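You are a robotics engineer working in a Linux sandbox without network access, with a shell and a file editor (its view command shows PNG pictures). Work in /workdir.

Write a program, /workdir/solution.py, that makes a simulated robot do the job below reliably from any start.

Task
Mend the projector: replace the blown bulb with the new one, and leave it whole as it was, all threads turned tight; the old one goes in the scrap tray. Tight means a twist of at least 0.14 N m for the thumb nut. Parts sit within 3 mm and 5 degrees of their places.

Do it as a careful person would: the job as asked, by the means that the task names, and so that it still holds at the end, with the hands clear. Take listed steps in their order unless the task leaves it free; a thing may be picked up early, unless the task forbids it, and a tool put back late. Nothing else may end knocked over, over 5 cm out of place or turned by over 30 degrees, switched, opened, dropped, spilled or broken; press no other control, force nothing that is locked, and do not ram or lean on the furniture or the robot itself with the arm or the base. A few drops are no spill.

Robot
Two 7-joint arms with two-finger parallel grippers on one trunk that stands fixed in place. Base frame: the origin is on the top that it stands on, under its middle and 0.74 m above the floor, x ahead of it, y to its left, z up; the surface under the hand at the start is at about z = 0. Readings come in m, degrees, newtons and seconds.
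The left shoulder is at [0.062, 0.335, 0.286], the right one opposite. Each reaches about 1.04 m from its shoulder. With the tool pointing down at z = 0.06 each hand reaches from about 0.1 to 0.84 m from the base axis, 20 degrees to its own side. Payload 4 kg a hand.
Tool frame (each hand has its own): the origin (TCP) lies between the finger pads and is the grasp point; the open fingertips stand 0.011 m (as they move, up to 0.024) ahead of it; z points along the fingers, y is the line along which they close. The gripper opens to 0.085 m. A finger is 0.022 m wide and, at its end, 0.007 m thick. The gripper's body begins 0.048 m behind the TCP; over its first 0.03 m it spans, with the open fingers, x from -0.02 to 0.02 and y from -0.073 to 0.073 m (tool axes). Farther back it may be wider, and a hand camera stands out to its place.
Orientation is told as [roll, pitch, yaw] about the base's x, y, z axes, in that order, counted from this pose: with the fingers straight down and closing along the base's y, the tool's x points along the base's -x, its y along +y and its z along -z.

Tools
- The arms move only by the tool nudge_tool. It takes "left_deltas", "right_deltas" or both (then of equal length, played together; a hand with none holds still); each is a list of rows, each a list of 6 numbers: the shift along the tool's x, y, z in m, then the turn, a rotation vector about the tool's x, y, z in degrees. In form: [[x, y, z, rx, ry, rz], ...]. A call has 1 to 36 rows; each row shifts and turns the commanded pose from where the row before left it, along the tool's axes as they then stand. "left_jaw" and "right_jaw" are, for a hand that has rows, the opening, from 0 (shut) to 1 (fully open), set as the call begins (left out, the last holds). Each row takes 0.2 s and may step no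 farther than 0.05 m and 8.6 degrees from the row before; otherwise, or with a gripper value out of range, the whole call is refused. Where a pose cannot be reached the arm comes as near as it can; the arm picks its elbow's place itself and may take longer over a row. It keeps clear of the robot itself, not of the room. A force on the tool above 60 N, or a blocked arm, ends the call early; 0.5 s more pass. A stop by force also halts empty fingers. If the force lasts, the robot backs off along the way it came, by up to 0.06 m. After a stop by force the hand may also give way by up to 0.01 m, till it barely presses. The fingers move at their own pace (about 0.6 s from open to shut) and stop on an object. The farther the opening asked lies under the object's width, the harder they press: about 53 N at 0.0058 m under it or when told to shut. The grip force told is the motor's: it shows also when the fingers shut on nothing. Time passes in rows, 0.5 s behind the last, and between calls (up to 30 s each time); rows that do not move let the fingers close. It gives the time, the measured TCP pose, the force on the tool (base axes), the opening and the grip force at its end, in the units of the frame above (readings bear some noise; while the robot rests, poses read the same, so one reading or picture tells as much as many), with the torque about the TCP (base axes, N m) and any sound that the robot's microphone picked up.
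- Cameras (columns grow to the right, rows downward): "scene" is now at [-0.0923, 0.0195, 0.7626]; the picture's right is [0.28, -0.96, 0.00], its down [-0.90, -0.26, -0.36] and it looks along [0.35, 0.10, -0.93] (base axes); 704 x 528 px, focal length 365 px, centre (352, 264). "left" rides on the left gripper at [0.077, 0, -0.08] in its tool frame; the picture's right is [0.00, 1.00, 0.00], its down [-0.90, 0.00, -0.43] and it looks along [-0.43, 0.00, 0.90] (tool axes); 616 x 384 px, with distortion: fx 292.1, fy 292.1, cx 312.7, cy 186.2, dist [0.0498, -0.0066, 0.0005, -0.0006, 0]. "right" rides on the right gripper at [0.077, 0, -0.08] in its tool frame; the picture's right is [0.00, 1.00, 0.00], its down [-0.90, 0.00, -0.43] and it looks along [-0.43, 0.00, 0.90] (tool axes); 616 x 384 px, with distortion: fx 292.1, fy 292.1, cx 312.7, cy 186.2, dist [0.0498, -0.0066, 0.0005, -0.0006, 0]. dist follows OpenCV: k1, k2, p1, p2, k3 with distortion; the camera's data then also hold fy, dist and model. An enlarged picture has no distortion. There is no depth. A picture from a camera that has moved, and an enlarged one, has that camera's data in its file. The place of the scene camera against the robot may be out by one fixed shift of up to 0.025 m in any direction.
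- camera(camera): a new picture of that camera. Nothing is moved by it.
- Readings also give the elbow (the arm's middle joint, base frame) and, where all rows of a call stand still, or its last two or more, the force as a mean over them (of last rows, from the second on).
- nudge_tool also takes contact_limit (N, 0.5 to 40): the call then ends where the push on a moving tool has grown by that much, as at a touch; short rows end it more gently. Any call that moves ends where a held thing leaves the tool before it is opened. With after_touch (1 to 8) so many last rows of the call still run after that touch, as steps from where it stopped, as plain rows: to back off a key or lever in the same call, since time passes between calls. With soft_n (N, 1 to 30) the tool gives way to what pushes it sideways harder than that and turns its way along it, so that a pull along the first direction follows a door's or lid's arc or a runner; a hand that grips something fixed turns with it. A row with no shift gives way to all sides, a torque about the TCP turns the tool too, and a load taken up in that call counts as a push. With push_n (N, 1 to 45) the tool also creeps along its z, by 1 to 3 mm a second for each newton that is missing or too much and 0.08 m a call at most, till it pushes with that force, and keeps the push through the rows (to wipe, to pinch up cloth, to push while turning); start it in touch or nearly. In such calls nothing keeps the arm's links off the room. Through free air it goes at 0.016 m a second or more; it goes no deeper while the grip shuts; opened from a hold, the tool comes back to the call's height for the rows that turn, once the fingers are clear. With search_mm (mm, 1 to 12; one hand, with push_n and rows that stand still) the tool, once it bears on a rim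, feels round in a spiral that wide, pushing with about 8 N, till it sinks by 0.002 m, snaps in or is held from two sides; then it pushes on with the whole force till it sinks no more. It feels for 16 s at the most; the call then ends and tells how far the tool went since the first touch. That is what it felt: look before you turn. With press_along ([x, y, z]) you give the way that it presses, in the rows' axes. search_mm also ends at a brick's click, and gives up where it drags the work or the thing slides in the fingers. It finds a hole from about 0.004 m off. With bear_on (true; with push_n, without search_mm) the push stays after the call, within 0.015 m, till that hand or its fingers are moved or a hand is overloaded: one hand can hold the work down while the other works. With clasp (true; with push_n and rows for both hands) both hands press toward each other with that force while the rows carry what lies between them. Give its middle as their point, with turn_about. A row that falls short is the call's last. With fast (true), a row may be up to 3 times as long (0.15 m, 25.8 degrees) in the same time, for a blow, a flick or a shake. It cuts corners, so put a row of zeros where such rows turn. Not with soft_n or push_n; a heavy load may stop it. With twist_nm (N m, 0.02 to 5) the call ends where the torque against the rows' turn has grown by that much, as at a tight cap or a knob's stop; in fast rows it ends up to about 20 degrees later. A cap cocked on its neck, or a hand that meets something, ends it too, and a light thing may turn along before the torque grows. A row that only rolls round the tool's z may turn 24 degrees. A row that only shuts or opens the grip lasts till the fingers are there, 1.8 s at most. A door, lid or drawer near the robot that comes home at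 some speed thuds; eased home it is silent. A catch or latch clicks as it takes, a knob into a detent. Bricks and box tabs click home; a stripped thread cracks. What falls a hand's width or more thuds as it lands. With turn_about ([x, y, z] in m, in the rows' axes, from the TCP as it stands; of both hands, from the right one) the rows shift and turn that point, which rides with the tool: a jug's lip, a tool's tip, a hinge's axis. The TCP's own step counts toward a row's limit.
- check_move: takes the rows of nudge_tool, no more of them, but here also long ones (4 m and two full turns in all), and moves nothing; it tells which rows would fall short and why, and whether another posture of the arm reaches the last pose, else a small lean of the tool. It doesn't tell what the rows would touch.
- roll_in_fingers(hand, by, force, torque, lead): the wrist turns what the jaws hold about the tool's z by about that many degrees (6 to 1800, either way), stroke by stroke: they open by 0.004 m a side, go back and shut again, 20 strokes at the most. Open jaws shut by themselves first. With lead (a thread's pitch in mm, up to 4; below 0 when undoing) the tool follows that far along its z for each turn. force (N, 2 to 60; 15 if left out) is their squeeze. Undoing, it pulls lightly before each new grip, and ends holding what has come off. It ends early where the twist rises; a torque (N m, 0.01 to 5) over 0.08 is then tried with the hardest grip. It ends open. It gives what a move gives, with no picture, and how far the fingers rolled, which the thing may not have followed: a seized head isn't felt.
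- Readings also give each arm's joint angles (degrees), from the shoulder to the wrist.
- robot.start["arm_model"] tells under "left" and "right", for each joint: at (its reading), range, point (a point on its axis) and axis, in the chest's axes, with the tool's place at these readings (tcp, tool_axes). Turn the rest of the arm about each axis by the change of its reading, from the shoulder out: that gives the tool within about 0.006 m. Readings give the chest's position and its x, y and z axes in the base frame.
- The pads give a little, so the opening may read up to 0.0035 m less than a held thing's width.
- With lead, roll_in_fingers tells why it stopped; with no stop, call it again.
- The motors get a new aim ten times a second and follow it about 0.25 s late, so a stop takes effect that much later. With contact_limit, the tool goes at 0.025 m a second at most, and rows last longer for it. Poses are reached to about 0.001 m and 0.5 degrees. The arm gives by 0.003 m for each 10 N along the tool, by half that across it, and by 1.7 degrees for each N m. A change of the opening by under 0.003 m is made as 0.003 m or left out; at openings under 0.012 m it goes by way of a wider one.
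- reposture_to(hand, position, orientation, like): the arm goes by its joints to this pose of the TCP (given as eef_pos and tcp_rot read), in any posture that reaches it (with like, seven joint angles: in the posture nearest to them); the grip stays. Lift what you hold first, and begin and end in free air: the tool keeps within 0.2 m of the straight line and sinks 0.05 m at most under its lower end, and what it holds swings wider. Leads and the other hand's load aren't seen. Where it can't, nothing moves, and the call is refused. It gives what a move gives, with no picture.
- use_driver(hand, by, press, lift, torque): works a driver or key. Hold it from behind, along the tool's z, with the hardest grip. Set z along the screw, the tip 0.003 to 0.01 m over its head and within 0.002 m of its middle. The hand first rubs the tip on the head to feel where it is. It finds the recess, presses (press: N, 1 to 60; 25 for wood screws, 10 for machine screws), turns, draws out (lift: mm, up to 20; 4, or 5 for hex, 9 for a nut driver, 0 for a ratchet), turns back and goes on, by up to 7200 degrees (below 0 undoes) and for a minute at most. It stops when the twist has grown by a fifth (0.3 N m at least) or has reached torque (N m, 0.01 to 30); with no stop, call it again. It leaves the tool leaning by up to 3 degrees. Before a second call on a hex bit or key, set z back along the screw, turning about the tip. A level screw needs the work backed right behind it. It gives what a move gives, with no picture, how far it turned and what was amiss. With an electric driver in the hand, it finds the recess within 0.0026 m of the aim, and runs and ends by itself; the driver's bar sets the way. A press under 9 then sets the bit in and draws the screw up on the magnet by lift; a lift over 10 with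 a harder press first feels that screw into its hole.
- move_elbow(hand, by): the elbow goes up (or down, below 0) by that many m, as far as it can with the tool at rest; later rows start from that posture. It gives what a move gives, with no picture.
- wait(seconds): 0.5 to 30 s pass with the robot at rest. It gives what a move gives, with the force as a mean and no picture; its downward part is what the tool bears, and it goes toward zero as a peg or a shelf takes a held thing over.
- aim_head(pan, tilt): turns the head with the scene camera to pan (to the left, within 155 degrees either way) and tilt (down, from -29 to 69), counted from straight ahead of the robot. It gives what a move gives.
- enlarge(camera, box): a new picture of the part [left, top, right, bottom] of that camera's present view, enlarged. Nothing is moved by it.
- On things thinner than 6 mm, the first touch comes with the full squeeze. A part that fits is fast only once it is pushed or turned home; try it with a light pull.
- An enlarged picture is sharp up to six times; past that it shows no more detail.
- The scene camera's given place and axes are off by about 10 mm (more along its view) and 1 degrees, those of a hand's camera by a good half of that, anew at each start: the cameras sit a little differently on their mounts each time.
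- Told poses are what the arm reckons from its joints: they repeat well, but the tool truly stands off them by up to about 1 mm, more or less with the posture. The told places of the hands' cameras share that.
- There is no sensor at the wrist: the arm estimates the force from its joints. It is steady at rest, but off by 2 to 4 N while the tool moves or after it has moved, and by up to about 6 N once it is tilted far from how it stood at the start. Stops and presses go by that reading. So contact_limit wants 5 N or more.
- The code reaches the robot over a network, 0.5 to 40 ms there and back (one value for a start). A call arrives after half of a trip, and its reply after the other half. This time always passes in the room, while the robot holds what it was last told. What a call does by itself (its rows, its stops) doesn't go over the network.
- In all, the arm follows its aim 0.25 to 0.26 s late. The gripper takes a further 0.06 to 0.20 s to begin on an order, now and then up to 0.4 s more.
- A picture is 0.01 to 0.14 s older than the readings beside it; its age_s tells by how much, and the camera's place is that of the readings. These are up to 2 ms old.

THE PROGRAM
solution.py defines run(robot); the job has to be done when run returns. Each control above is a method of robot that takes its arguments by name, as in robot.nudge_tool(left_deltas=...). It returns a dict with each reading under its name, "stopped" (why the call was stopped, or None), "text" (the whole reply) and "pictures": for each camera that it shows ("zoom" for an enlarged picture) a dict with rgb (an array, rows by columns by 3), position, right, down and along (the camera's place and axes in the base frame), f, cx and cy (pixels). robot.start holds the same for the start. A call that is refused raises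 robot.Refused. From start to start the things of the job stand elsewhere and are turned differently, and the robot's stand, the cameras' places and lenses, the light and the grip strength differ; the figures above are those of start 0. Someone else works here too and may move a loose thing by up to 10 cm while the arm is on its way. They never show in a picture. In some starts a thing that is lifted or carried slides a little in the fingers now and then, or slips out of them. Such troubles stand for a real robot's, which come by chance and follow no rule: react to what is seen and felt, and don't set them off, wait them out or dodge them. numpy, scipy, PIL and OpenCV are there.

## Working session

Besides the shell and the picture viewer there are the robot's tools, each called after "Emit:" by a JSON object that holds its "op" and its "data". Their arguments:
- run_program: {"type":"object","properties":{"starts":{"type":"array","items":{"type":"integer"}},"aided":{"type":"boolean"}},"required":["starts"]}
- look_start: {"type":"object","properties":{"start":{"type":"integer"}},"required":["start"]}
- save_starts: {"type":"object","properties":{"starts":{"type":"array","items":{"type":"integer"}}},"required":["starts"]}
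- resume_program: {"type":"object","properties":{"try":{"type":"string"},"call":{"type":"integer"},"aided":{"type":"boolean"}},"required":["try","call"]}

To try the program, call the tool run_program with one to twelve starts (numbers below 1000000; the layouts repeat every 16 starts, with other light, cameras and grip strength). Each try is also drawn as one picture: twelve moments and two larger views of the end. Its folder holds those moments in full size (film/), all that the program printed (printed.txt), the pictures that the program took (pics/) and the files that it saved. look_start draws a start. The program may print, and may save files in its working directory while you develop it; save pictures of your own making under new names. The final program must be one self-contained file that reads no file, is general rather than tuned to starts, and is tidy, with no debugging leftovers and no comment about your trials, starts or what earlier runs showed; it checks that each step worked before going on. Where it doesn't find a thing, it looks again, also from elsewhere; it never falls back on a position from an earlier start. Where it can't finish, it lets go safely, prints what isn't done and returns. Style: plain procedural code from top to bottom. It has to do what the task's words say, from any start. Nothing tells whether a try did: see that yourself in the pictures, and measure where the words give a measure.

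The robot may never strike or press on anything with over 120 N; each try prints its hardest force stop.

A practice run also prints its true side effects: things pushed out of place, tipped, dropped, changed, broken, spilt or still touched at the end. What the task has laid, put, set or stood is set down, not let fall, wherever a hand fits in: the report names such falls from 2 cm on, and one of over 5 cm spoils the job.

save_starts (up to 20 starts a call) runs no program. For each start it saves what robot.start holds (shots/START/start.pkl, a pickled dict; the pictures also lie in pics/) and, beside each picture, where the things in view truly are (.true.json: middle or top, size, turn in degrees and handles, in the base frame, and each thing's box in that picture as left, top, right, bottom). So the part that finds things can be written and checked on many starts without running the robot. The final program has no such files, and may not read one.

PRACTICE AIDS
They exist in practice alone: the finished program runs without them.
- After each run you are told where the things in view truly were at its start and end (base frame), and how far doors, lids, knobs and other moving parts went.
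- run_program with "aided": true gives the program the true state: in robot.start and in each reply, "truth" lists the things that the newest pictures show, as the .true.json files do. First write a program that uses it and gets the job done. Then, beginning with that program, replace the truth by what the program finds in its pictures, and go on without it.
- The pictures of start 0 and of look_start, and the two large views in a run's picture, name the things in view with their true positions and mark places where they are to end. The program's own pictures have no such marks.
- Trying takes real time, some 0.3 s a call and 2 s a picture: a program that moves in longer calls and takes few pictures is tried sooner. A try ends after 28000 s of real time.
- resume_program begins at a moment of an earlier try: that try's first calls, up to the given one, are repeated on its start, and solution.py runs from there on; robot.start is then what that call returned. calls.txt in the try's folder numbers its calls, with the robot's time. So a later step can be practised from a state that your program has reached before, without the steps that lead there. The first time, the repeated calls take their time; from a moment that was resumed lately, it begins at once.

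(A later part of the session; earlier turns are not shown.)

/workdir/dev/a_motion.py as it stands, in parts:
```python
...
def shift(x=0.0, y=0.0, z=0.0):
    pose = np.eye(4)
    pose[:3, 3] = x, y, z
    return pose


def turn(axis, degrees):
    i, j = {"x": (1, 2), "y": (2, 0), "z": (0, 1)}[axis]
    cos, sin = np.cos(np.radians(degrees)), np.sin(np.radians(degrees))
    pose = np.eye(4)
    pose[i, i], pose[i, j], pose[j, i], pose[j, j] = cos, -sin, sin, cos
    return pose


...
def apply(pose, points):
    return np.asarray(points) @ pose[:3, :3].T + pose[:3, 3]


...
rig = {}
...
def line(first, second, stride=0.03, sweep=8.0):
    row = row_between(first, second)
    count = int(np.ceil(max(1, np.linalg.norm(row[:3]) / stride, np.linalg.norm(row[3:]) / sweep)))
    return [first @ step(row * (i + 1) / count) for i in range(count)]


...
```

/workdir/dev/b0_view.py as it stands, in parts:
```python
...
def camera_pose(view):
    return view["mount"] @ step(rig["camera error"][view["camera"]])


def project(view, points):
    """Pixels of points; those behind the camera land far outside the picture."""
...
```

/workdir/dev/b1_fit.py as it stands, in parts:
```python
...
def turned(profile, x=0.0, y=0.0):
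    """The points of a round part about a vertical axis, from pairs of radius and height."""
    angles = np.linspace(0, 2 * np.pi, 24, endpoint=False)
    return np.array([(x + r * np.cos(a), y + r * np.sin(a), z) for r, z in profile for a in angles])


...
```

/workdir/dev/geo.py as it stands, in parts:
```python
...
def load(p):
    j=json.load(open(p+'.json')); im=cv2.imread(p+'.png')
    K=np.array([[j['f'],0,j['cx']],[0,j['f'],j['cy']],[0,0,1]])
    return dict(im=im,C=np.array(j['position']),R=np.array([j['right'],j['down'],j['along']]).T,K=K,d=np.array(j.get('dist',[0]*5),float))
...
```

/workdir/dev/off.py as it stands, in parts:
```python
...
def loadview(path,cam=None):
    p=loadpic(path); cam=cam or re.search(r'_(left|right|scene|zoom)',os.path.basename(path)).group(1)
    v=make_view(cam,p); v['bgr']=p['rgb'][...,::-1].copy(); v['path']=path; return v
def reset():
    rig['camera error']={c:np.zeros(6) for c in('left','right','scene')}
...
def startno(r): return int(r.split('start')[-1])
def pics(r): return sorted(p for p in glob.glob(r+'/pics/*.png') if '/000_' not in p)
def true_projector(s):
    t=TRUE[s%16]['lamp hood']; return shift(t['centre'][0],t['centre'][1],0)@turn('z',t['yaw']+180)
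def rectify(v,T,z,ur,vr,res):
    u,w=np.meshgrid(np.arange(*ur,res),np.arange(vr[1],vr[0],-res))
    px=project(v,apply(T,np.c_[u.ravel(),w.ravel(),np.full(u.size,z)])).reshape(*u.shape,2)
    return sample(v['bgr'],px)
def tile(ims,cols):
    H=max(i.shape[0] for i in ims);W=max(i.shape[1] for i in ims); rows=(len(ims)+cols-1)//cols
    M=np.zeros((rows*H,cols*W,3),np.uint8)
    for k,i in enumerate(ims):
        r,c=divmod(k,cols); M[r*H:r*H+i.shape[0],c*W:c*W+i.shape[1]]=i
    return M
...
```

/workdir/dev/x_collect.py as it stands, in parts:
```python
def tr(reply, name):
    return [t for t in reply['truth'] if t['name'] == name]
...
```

View /workdir/pics/m1.png

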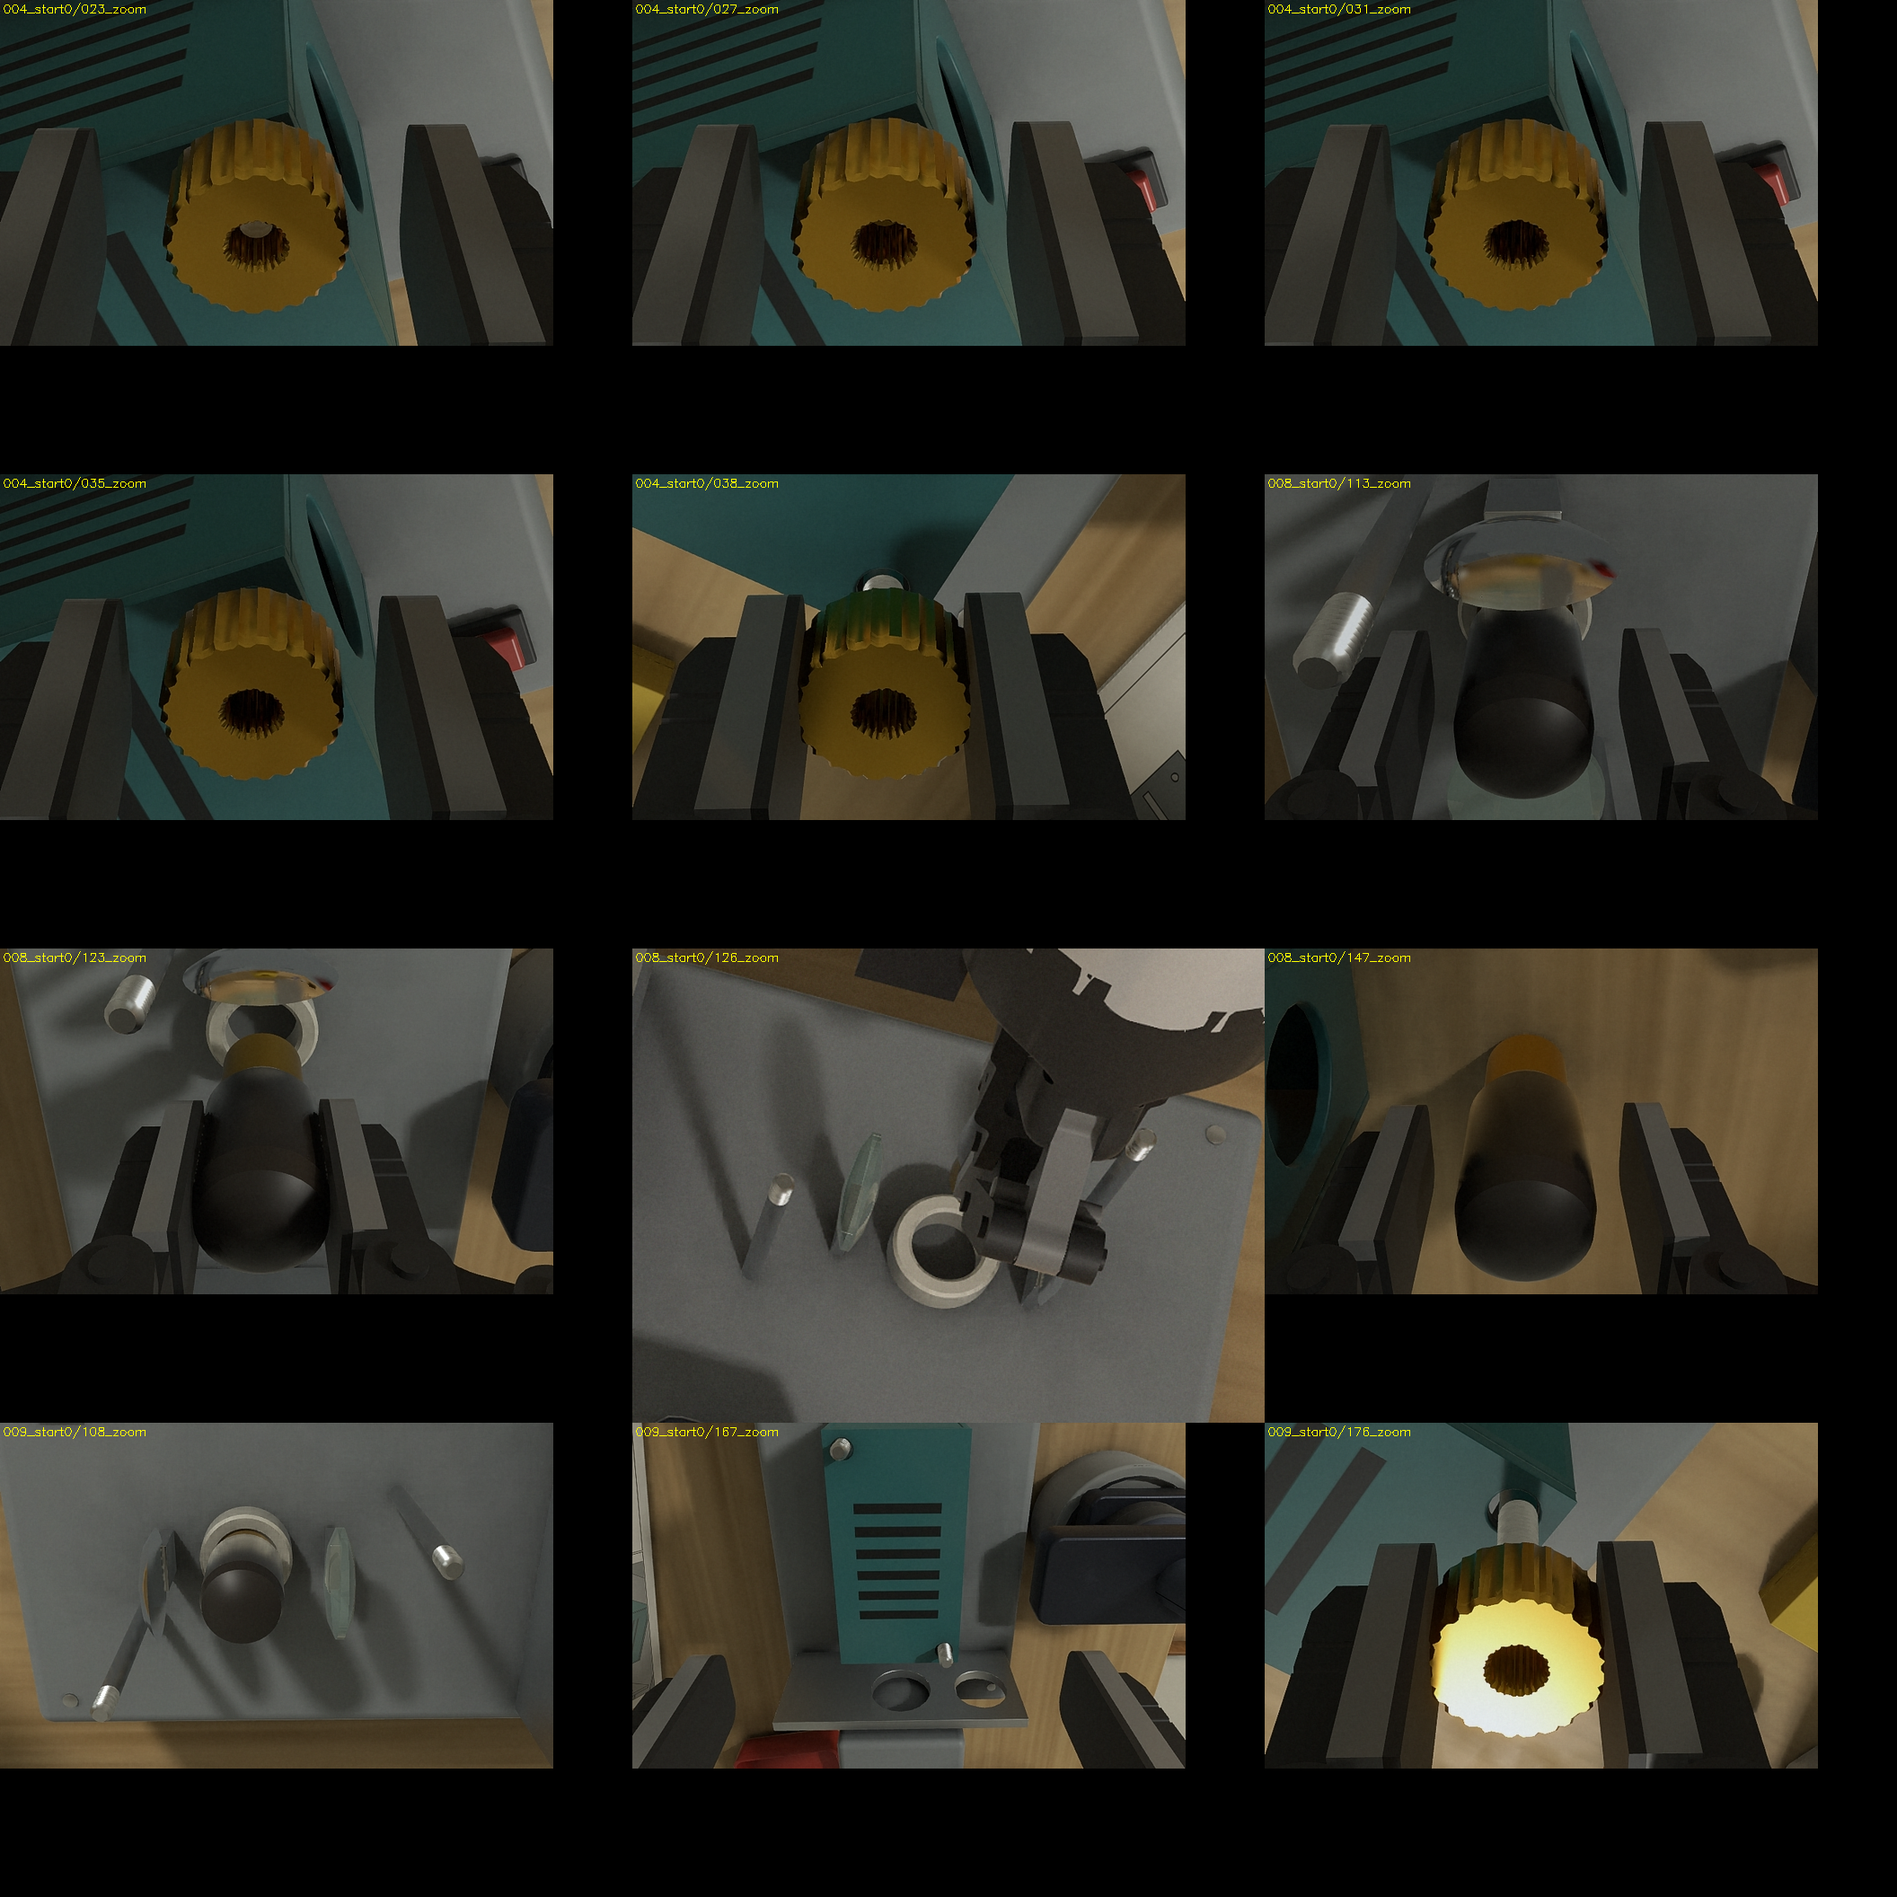

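```bash
cd /workdir; cat > dev/t5.py <<'E'
for f in ('a_motion','b0_view','b1_fit','off'): exec(open(f'/workdir/dev/{f}.py').read())
import pickle
cal=pickle.load(open('dev/cal.pkl','rb'))
def grid(im,ur,vr,res):
    for u in np.arange(np.ceil(ur[0]*100)/100,ur[1],0.01): x=int(round((u-ur[0])/res)); im[:,x]=im[:,x]*0.6+(102 if abs(u)<1e-6 else 50)
    for w in np.arange(np.ceil(vr[0]*100)/100,vr[1]-1e-6,0.01): y=min(int(round((vr[1]-w)/res)),len(im)-1); im[y]=im[y]*0.6+(102 if abs(w)<1e-6 else 50)
    return im
ims=[]
for r in RUNS:
    if r not in cal or len(pics(r))<9: continue
    s=startno(r); reset(); cam,x=cal[r]; rig['camera error'][cam]=x[:6]; tr=TRUE[s%16]
    b=tr['new bulb']; B=shift(*b['centre'][:2],0)@turn('z',b['yaw']+180)
    v=loadview(pics(r)[8]); a=((-.045,.045),(-.025,.025),.00015)
    ims.append(grid(rectify(v,B,.0125,*a),*a)); print(s,b['size'],apply(np.linalg.inv(B),camera_pose(v)[:3,3]))
    if len(pics(r))>9 and 'scrap tray' in tr and s in(3,22,23):
        t=tr['scrap tray']; B=shift(*t['centre'][:2],0)@turn('z',t['yaw']); v=loadview(pics(r)[9]); a=((-.09,.09),(-.06,.06),.0003); ims.append(grid(rectify(v,B,.028,*a),*a))
cv2.imwrite('pics/m1.png',tile(ims[:12],3))
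E
python3 dev/t5.py
```

```text
1 [0.025, 0.025, 0.06] [0.0061 0.0828 0.3099]
12 [0.025, 0.025, 0.06] [ 0.0312 -0.0771  0.2944]
3 [0.025, 0.025, 0.06] [0.0411 0.0701 0.2389]
18 [0.025, 0.025, 0.06] [ 0.0038 -0.0775  0.297 ]
20 [0.025, 0.025, 0.06] [-0.082  -0.0202  0.3061]
22 [0.025, 0.025, 0.06] [-0.0713  0.0413  0.3016]
23 [0.025, 0.025, 0.06] [ 0.0542 -0.0431  0.2334]
27 [0.025, 0.025, 0.06] [ 0.0582 -0.0559  0.2974]
31 [0.025, 0.025, 0.06] [ 0.0445 -0.0602  0.236 ]
```

View /workdir/pics/m1.png

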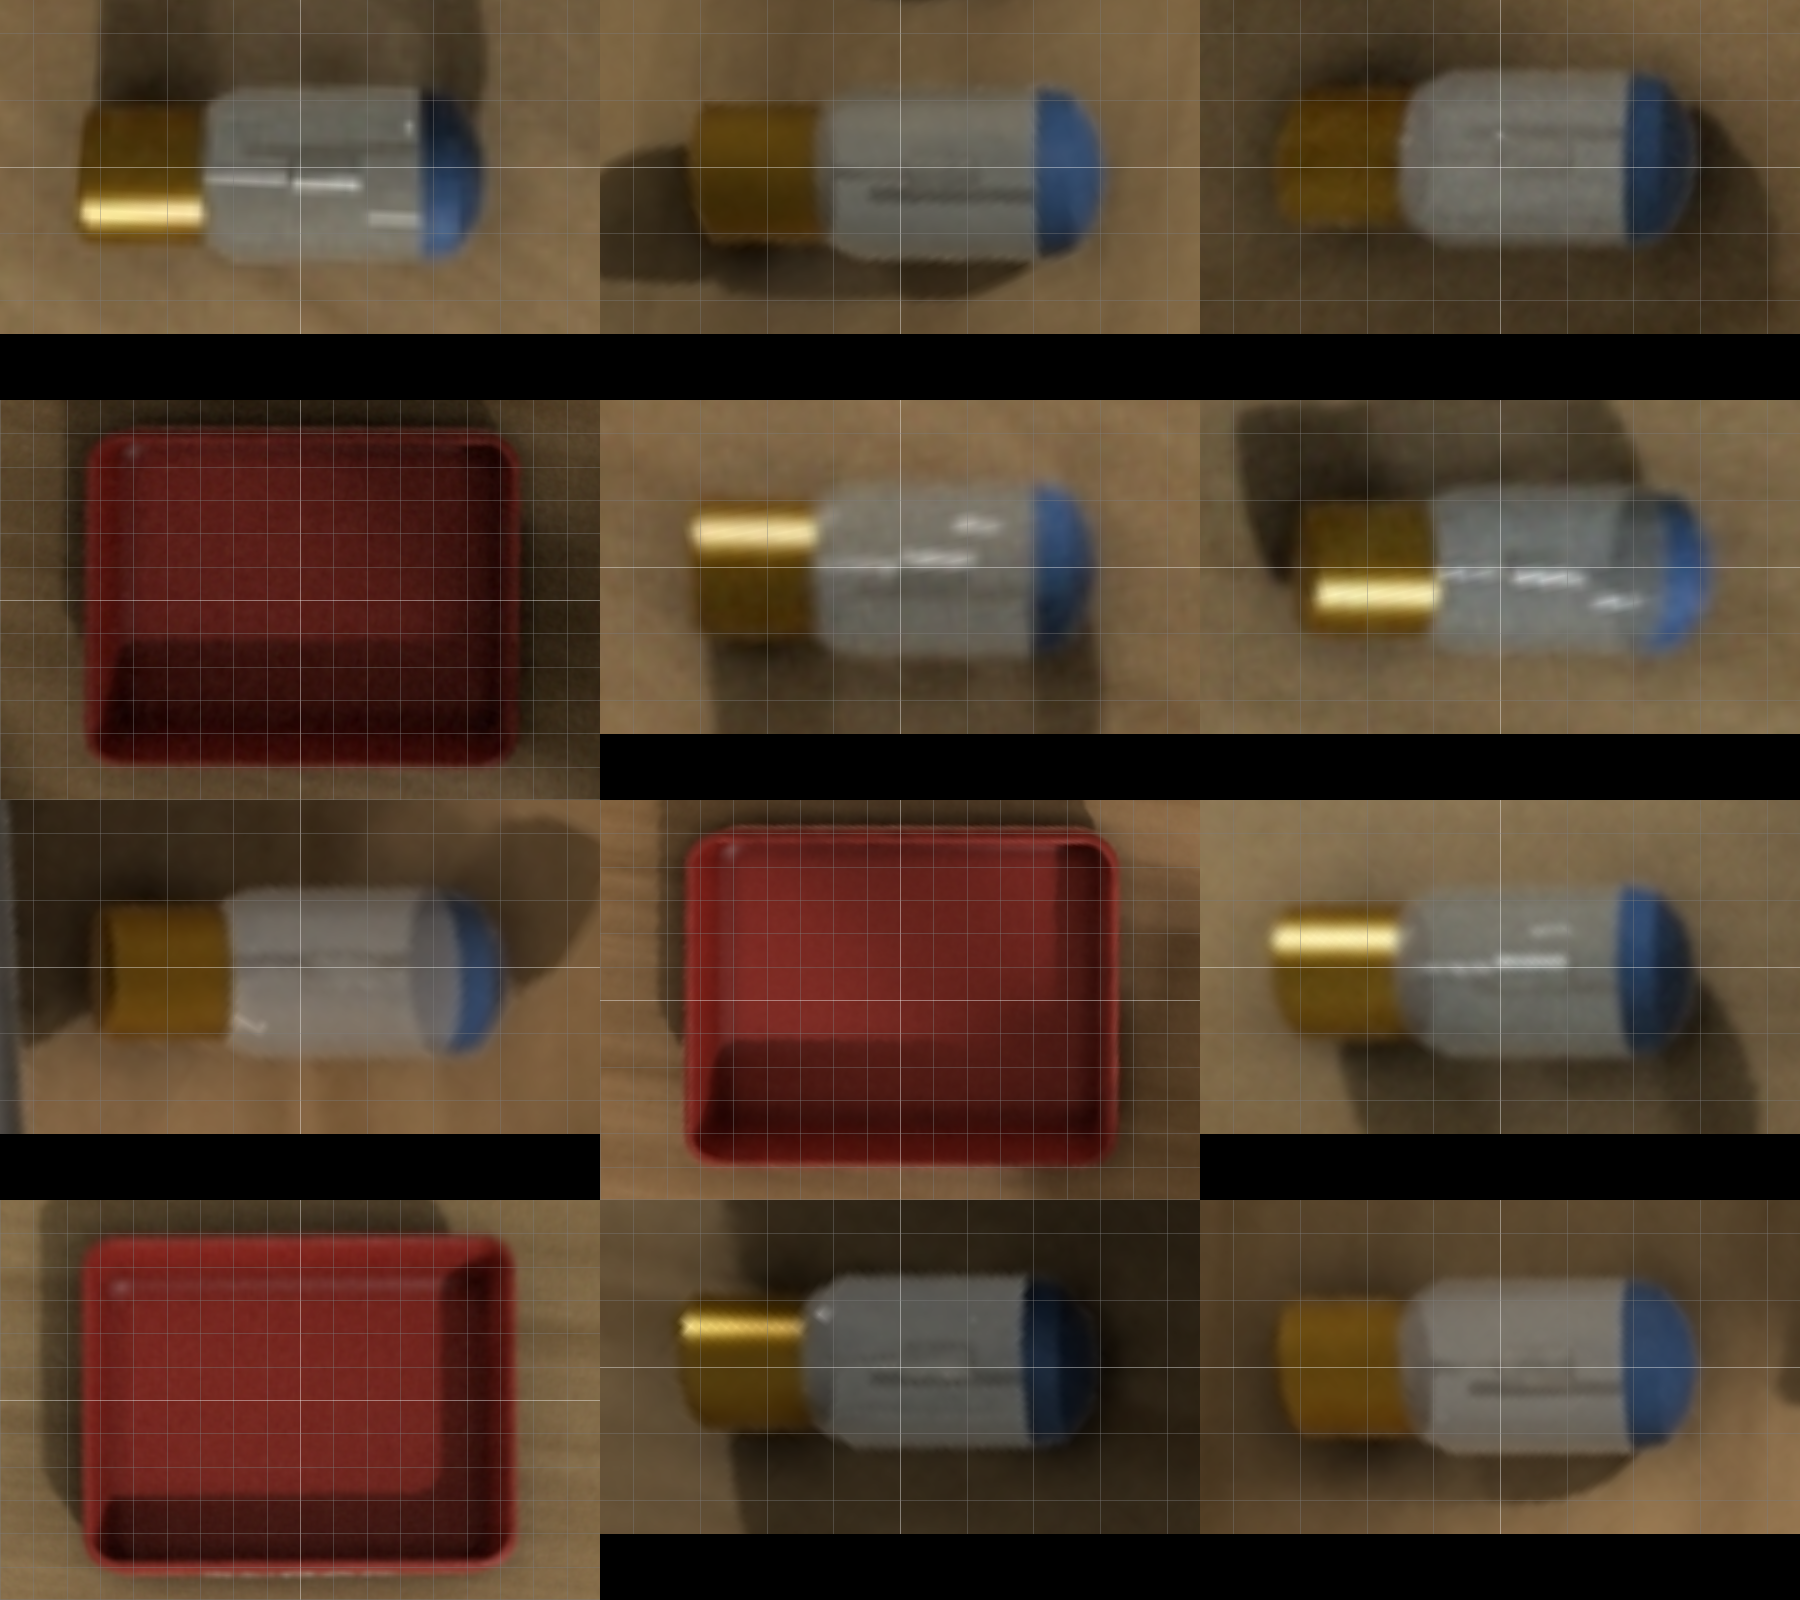

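```bash
cd /workdir; cat > dev/t6.py <<'E'
for f in ('a_motion','b0_view','b1_fit','off'): exec(open(f'/workdir/dev/{f}.py').read())
import pickle
cal=pickle.load(open('dev/cal.pkl','rb'))
B=[((-.095,.142),(-.075,.075),(0,.078)),((.1,.108),(-.07,.07),(.078,.137)),((.108,.15),(-.036,.036),(.078,.146)),((.15,.193),(-.03,.03),(.082,.142)),
((.0425,.0475),(.0175,.0225),(.078,.159)),((-.0475,-.0425),(-.0225,-.0175),(.078,.159)),((.018,.028),(-.018,.018),(.078,.13)),((-.04,-.03),(-.018,.018),(.078,.13)),((-.084,-.06),(.046,.062),(.078,.084))]
def draw(v,T,extra=[]):
    im=v['bgr'].copy()
    for b in B:
        P=box(*b); u=project(v,apply(T,P))
        for i in range(8):
            for j in range(i):
                if (P[i]!=P[j]).sum()==1: cv2.line(im,tuple((u[i]*8).astype(int)),tuple((u[j]*8).astype(int)),(255,0,255),1,cv2.LINE_AA,3)
    for P in extra:
        for u in project(v,apply(T,P)): cv2.circle(im,tuple(int(round(a)) for a in u),1,(0,255,0),-1)
    return im
ims=[]
for r,k in(('013_start27',6),('013_start27',7),('013_start27',2),('013_start20',6),('013_start20',3),('013_start31',1)):
    r='/workdir/runs/'+r; reset(); cam,x=cal[r]; rig['camera error'][cam]=x[:6]; ims.append(draw(loadview(pics(r)[k]),true_projector(startno(r))))
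m=np.load('dev/m0.npy'); reset(); rig['camera error']['left']=np.r_[m[:3],np.degrees(m[3:])]
for p in('008_start0/pics/107_zoom','008_start0/pics/125_zoom','006_start0/pics/098_left'):
    ims.append(draw(loadview('runs/'+p,'left'),true_projector(0),[turned([(.016,.092),(.0105,.092)],-.008,0)]))
cv2.imwrite('pics/m1.png',tile(ims,3))
E
python3 dev/t6.py; cat dev/e8.py | head -60; cut -c1-200 runs/011_start0/printed.txt | tail -32
```

```text
def yawn():
    r=call('camera',camera='left')
    t=[t for t in r['truth'] if 'nut' in t['name'] and t['centre'][0]<0.2][0]
    return t['centre'][2],t['yaw']
def run(robot):
    init(robot); h='left'
    S['r']=call('wait',seconds=0.5)
    p,R=cmd(h)
    go(h,p-[0,0,0.0015],tag='')
    for k in range(9):
        r=spin(h,220,0.00061,w=0.018,tag=''); 
        if k in (0,7,8): print(k,yawn(),S['r']['left_eef_pos'],S['r']['left_wrist_force'])
        spin(h,-220,w=0.031,tag='')
    grip(h,0.018,tag='')
    for k in range(18):
        r=play(h,[[0,0,0,0,0,12],[0]*6,[0]*6],tag=''); print('soft',r['left_tcp_rot'][2],r['left_moment'][2],r['left_grasp_force'],r['left_gripper_width'],yawn(),[l for l in r['text'].split('\n') if 'heard' in l])
    spin(h,-216,w=0.031,tag='')
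    grip(h,0.0,tag='')
    for k in range(24):
        r=play(h,[[0,0,0,0,0,8],[0]*6,[0]*6],tag=''); print('hard',r['left_tcp_rot'][2],r['left_moment'][2],r['left_grasp_force'],r['left_gripper_width'],yawn(),[l for l in r['text'].split('\n') if 'heard' in l])
        if 'crack' in r['text']: break
soft 83.1 0.01 20.1 0.0216 (0.156, -45.0) []
soft 71.2 -0.06 20.4 0.0216 (0.156, -57.0) []
soft 59.0 -0.02 20.3 0.0216 (0.156, -70.0) []
soft 47.0 0.06 19.8 0.0216 (0.156, -82.0) []
soft 35.2 0.01 20.5 0.0216 (0.156, -94.0) []
soft 23.2 0.14 20.5 0.0221 (0.156, -102.0) []
soft 10.9 0.01 24.4 0.0216 (0.156, -102.0) []
soft -0.7 0.06 22.7 0.0212 (0.155, -104.0) []
hard -152.6 0.12 52.8 0.0212 (0.155, -107.0) []
hard -160.4 0.31 52.5 0.0212 (0.155, -113.0) []
hard -168.4 0.44 52.6 0.0216 (0.155, -119.0) []
hard -176.4 0.22 52.4 0.0221 (0.155, -120.0) []
hard 175.3 -0.01 51.7 0.0216 (0.155, -120.0) []
hard 167.0 0.03 52.2 0.0212 (0.155, -120.0) []
hard 159.7 0.19 53.2 0.0216 (0.155, -120.0) []
hard 151.4 0.41 52.7 0.0221 (0.155, -121.0) []
hard 143.0 0.05 53.0 0.0216 (0.155, -121.0) []
hard 135.2 0.09 53.1 0.0212 (0.155, -121.0) []
hard 127.3 0.26 52.9 0.0216 (0.155, -121.0) []
hard 119.2 0.07 52.5 0.0221 (0.155, -122.0) []
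hard 111.1 0.08 52.5 0.0216 (0.155, -122.0) []
hard 103.4 0.23 52.7 0.0212 (0.155, -122.0) []
hard 95.7 0.17 52.8 0.0216 (0.155, -122.0) []
hard 87.2 -0.05 52.3 0.0221 (0.155, -122.0) []
hard 79.1 0.13 52.5 0.0216 (0.155, -122.0) []
hard 71.5 0.1 52.8 0.0212 (0.155, -123.0) []
hard 63.6 0.16 53.0 0.0216 (0.155, -123.0) []
hard 55.4 0.22 52.7 0.0221 (0.155, -123.0) []
hard 47.1 -0.04 52.4 0.0216 (0.155, -123.0) []
hard 39.4 0.22 53.2 0.0212 (0.155, -123.0) []
hard 31.6 0.2 52.6 0.0216 (0.155, -124.0) []
hard 23.2 -0.05 52.1 0.0221 (0.155, -124.0) []
```

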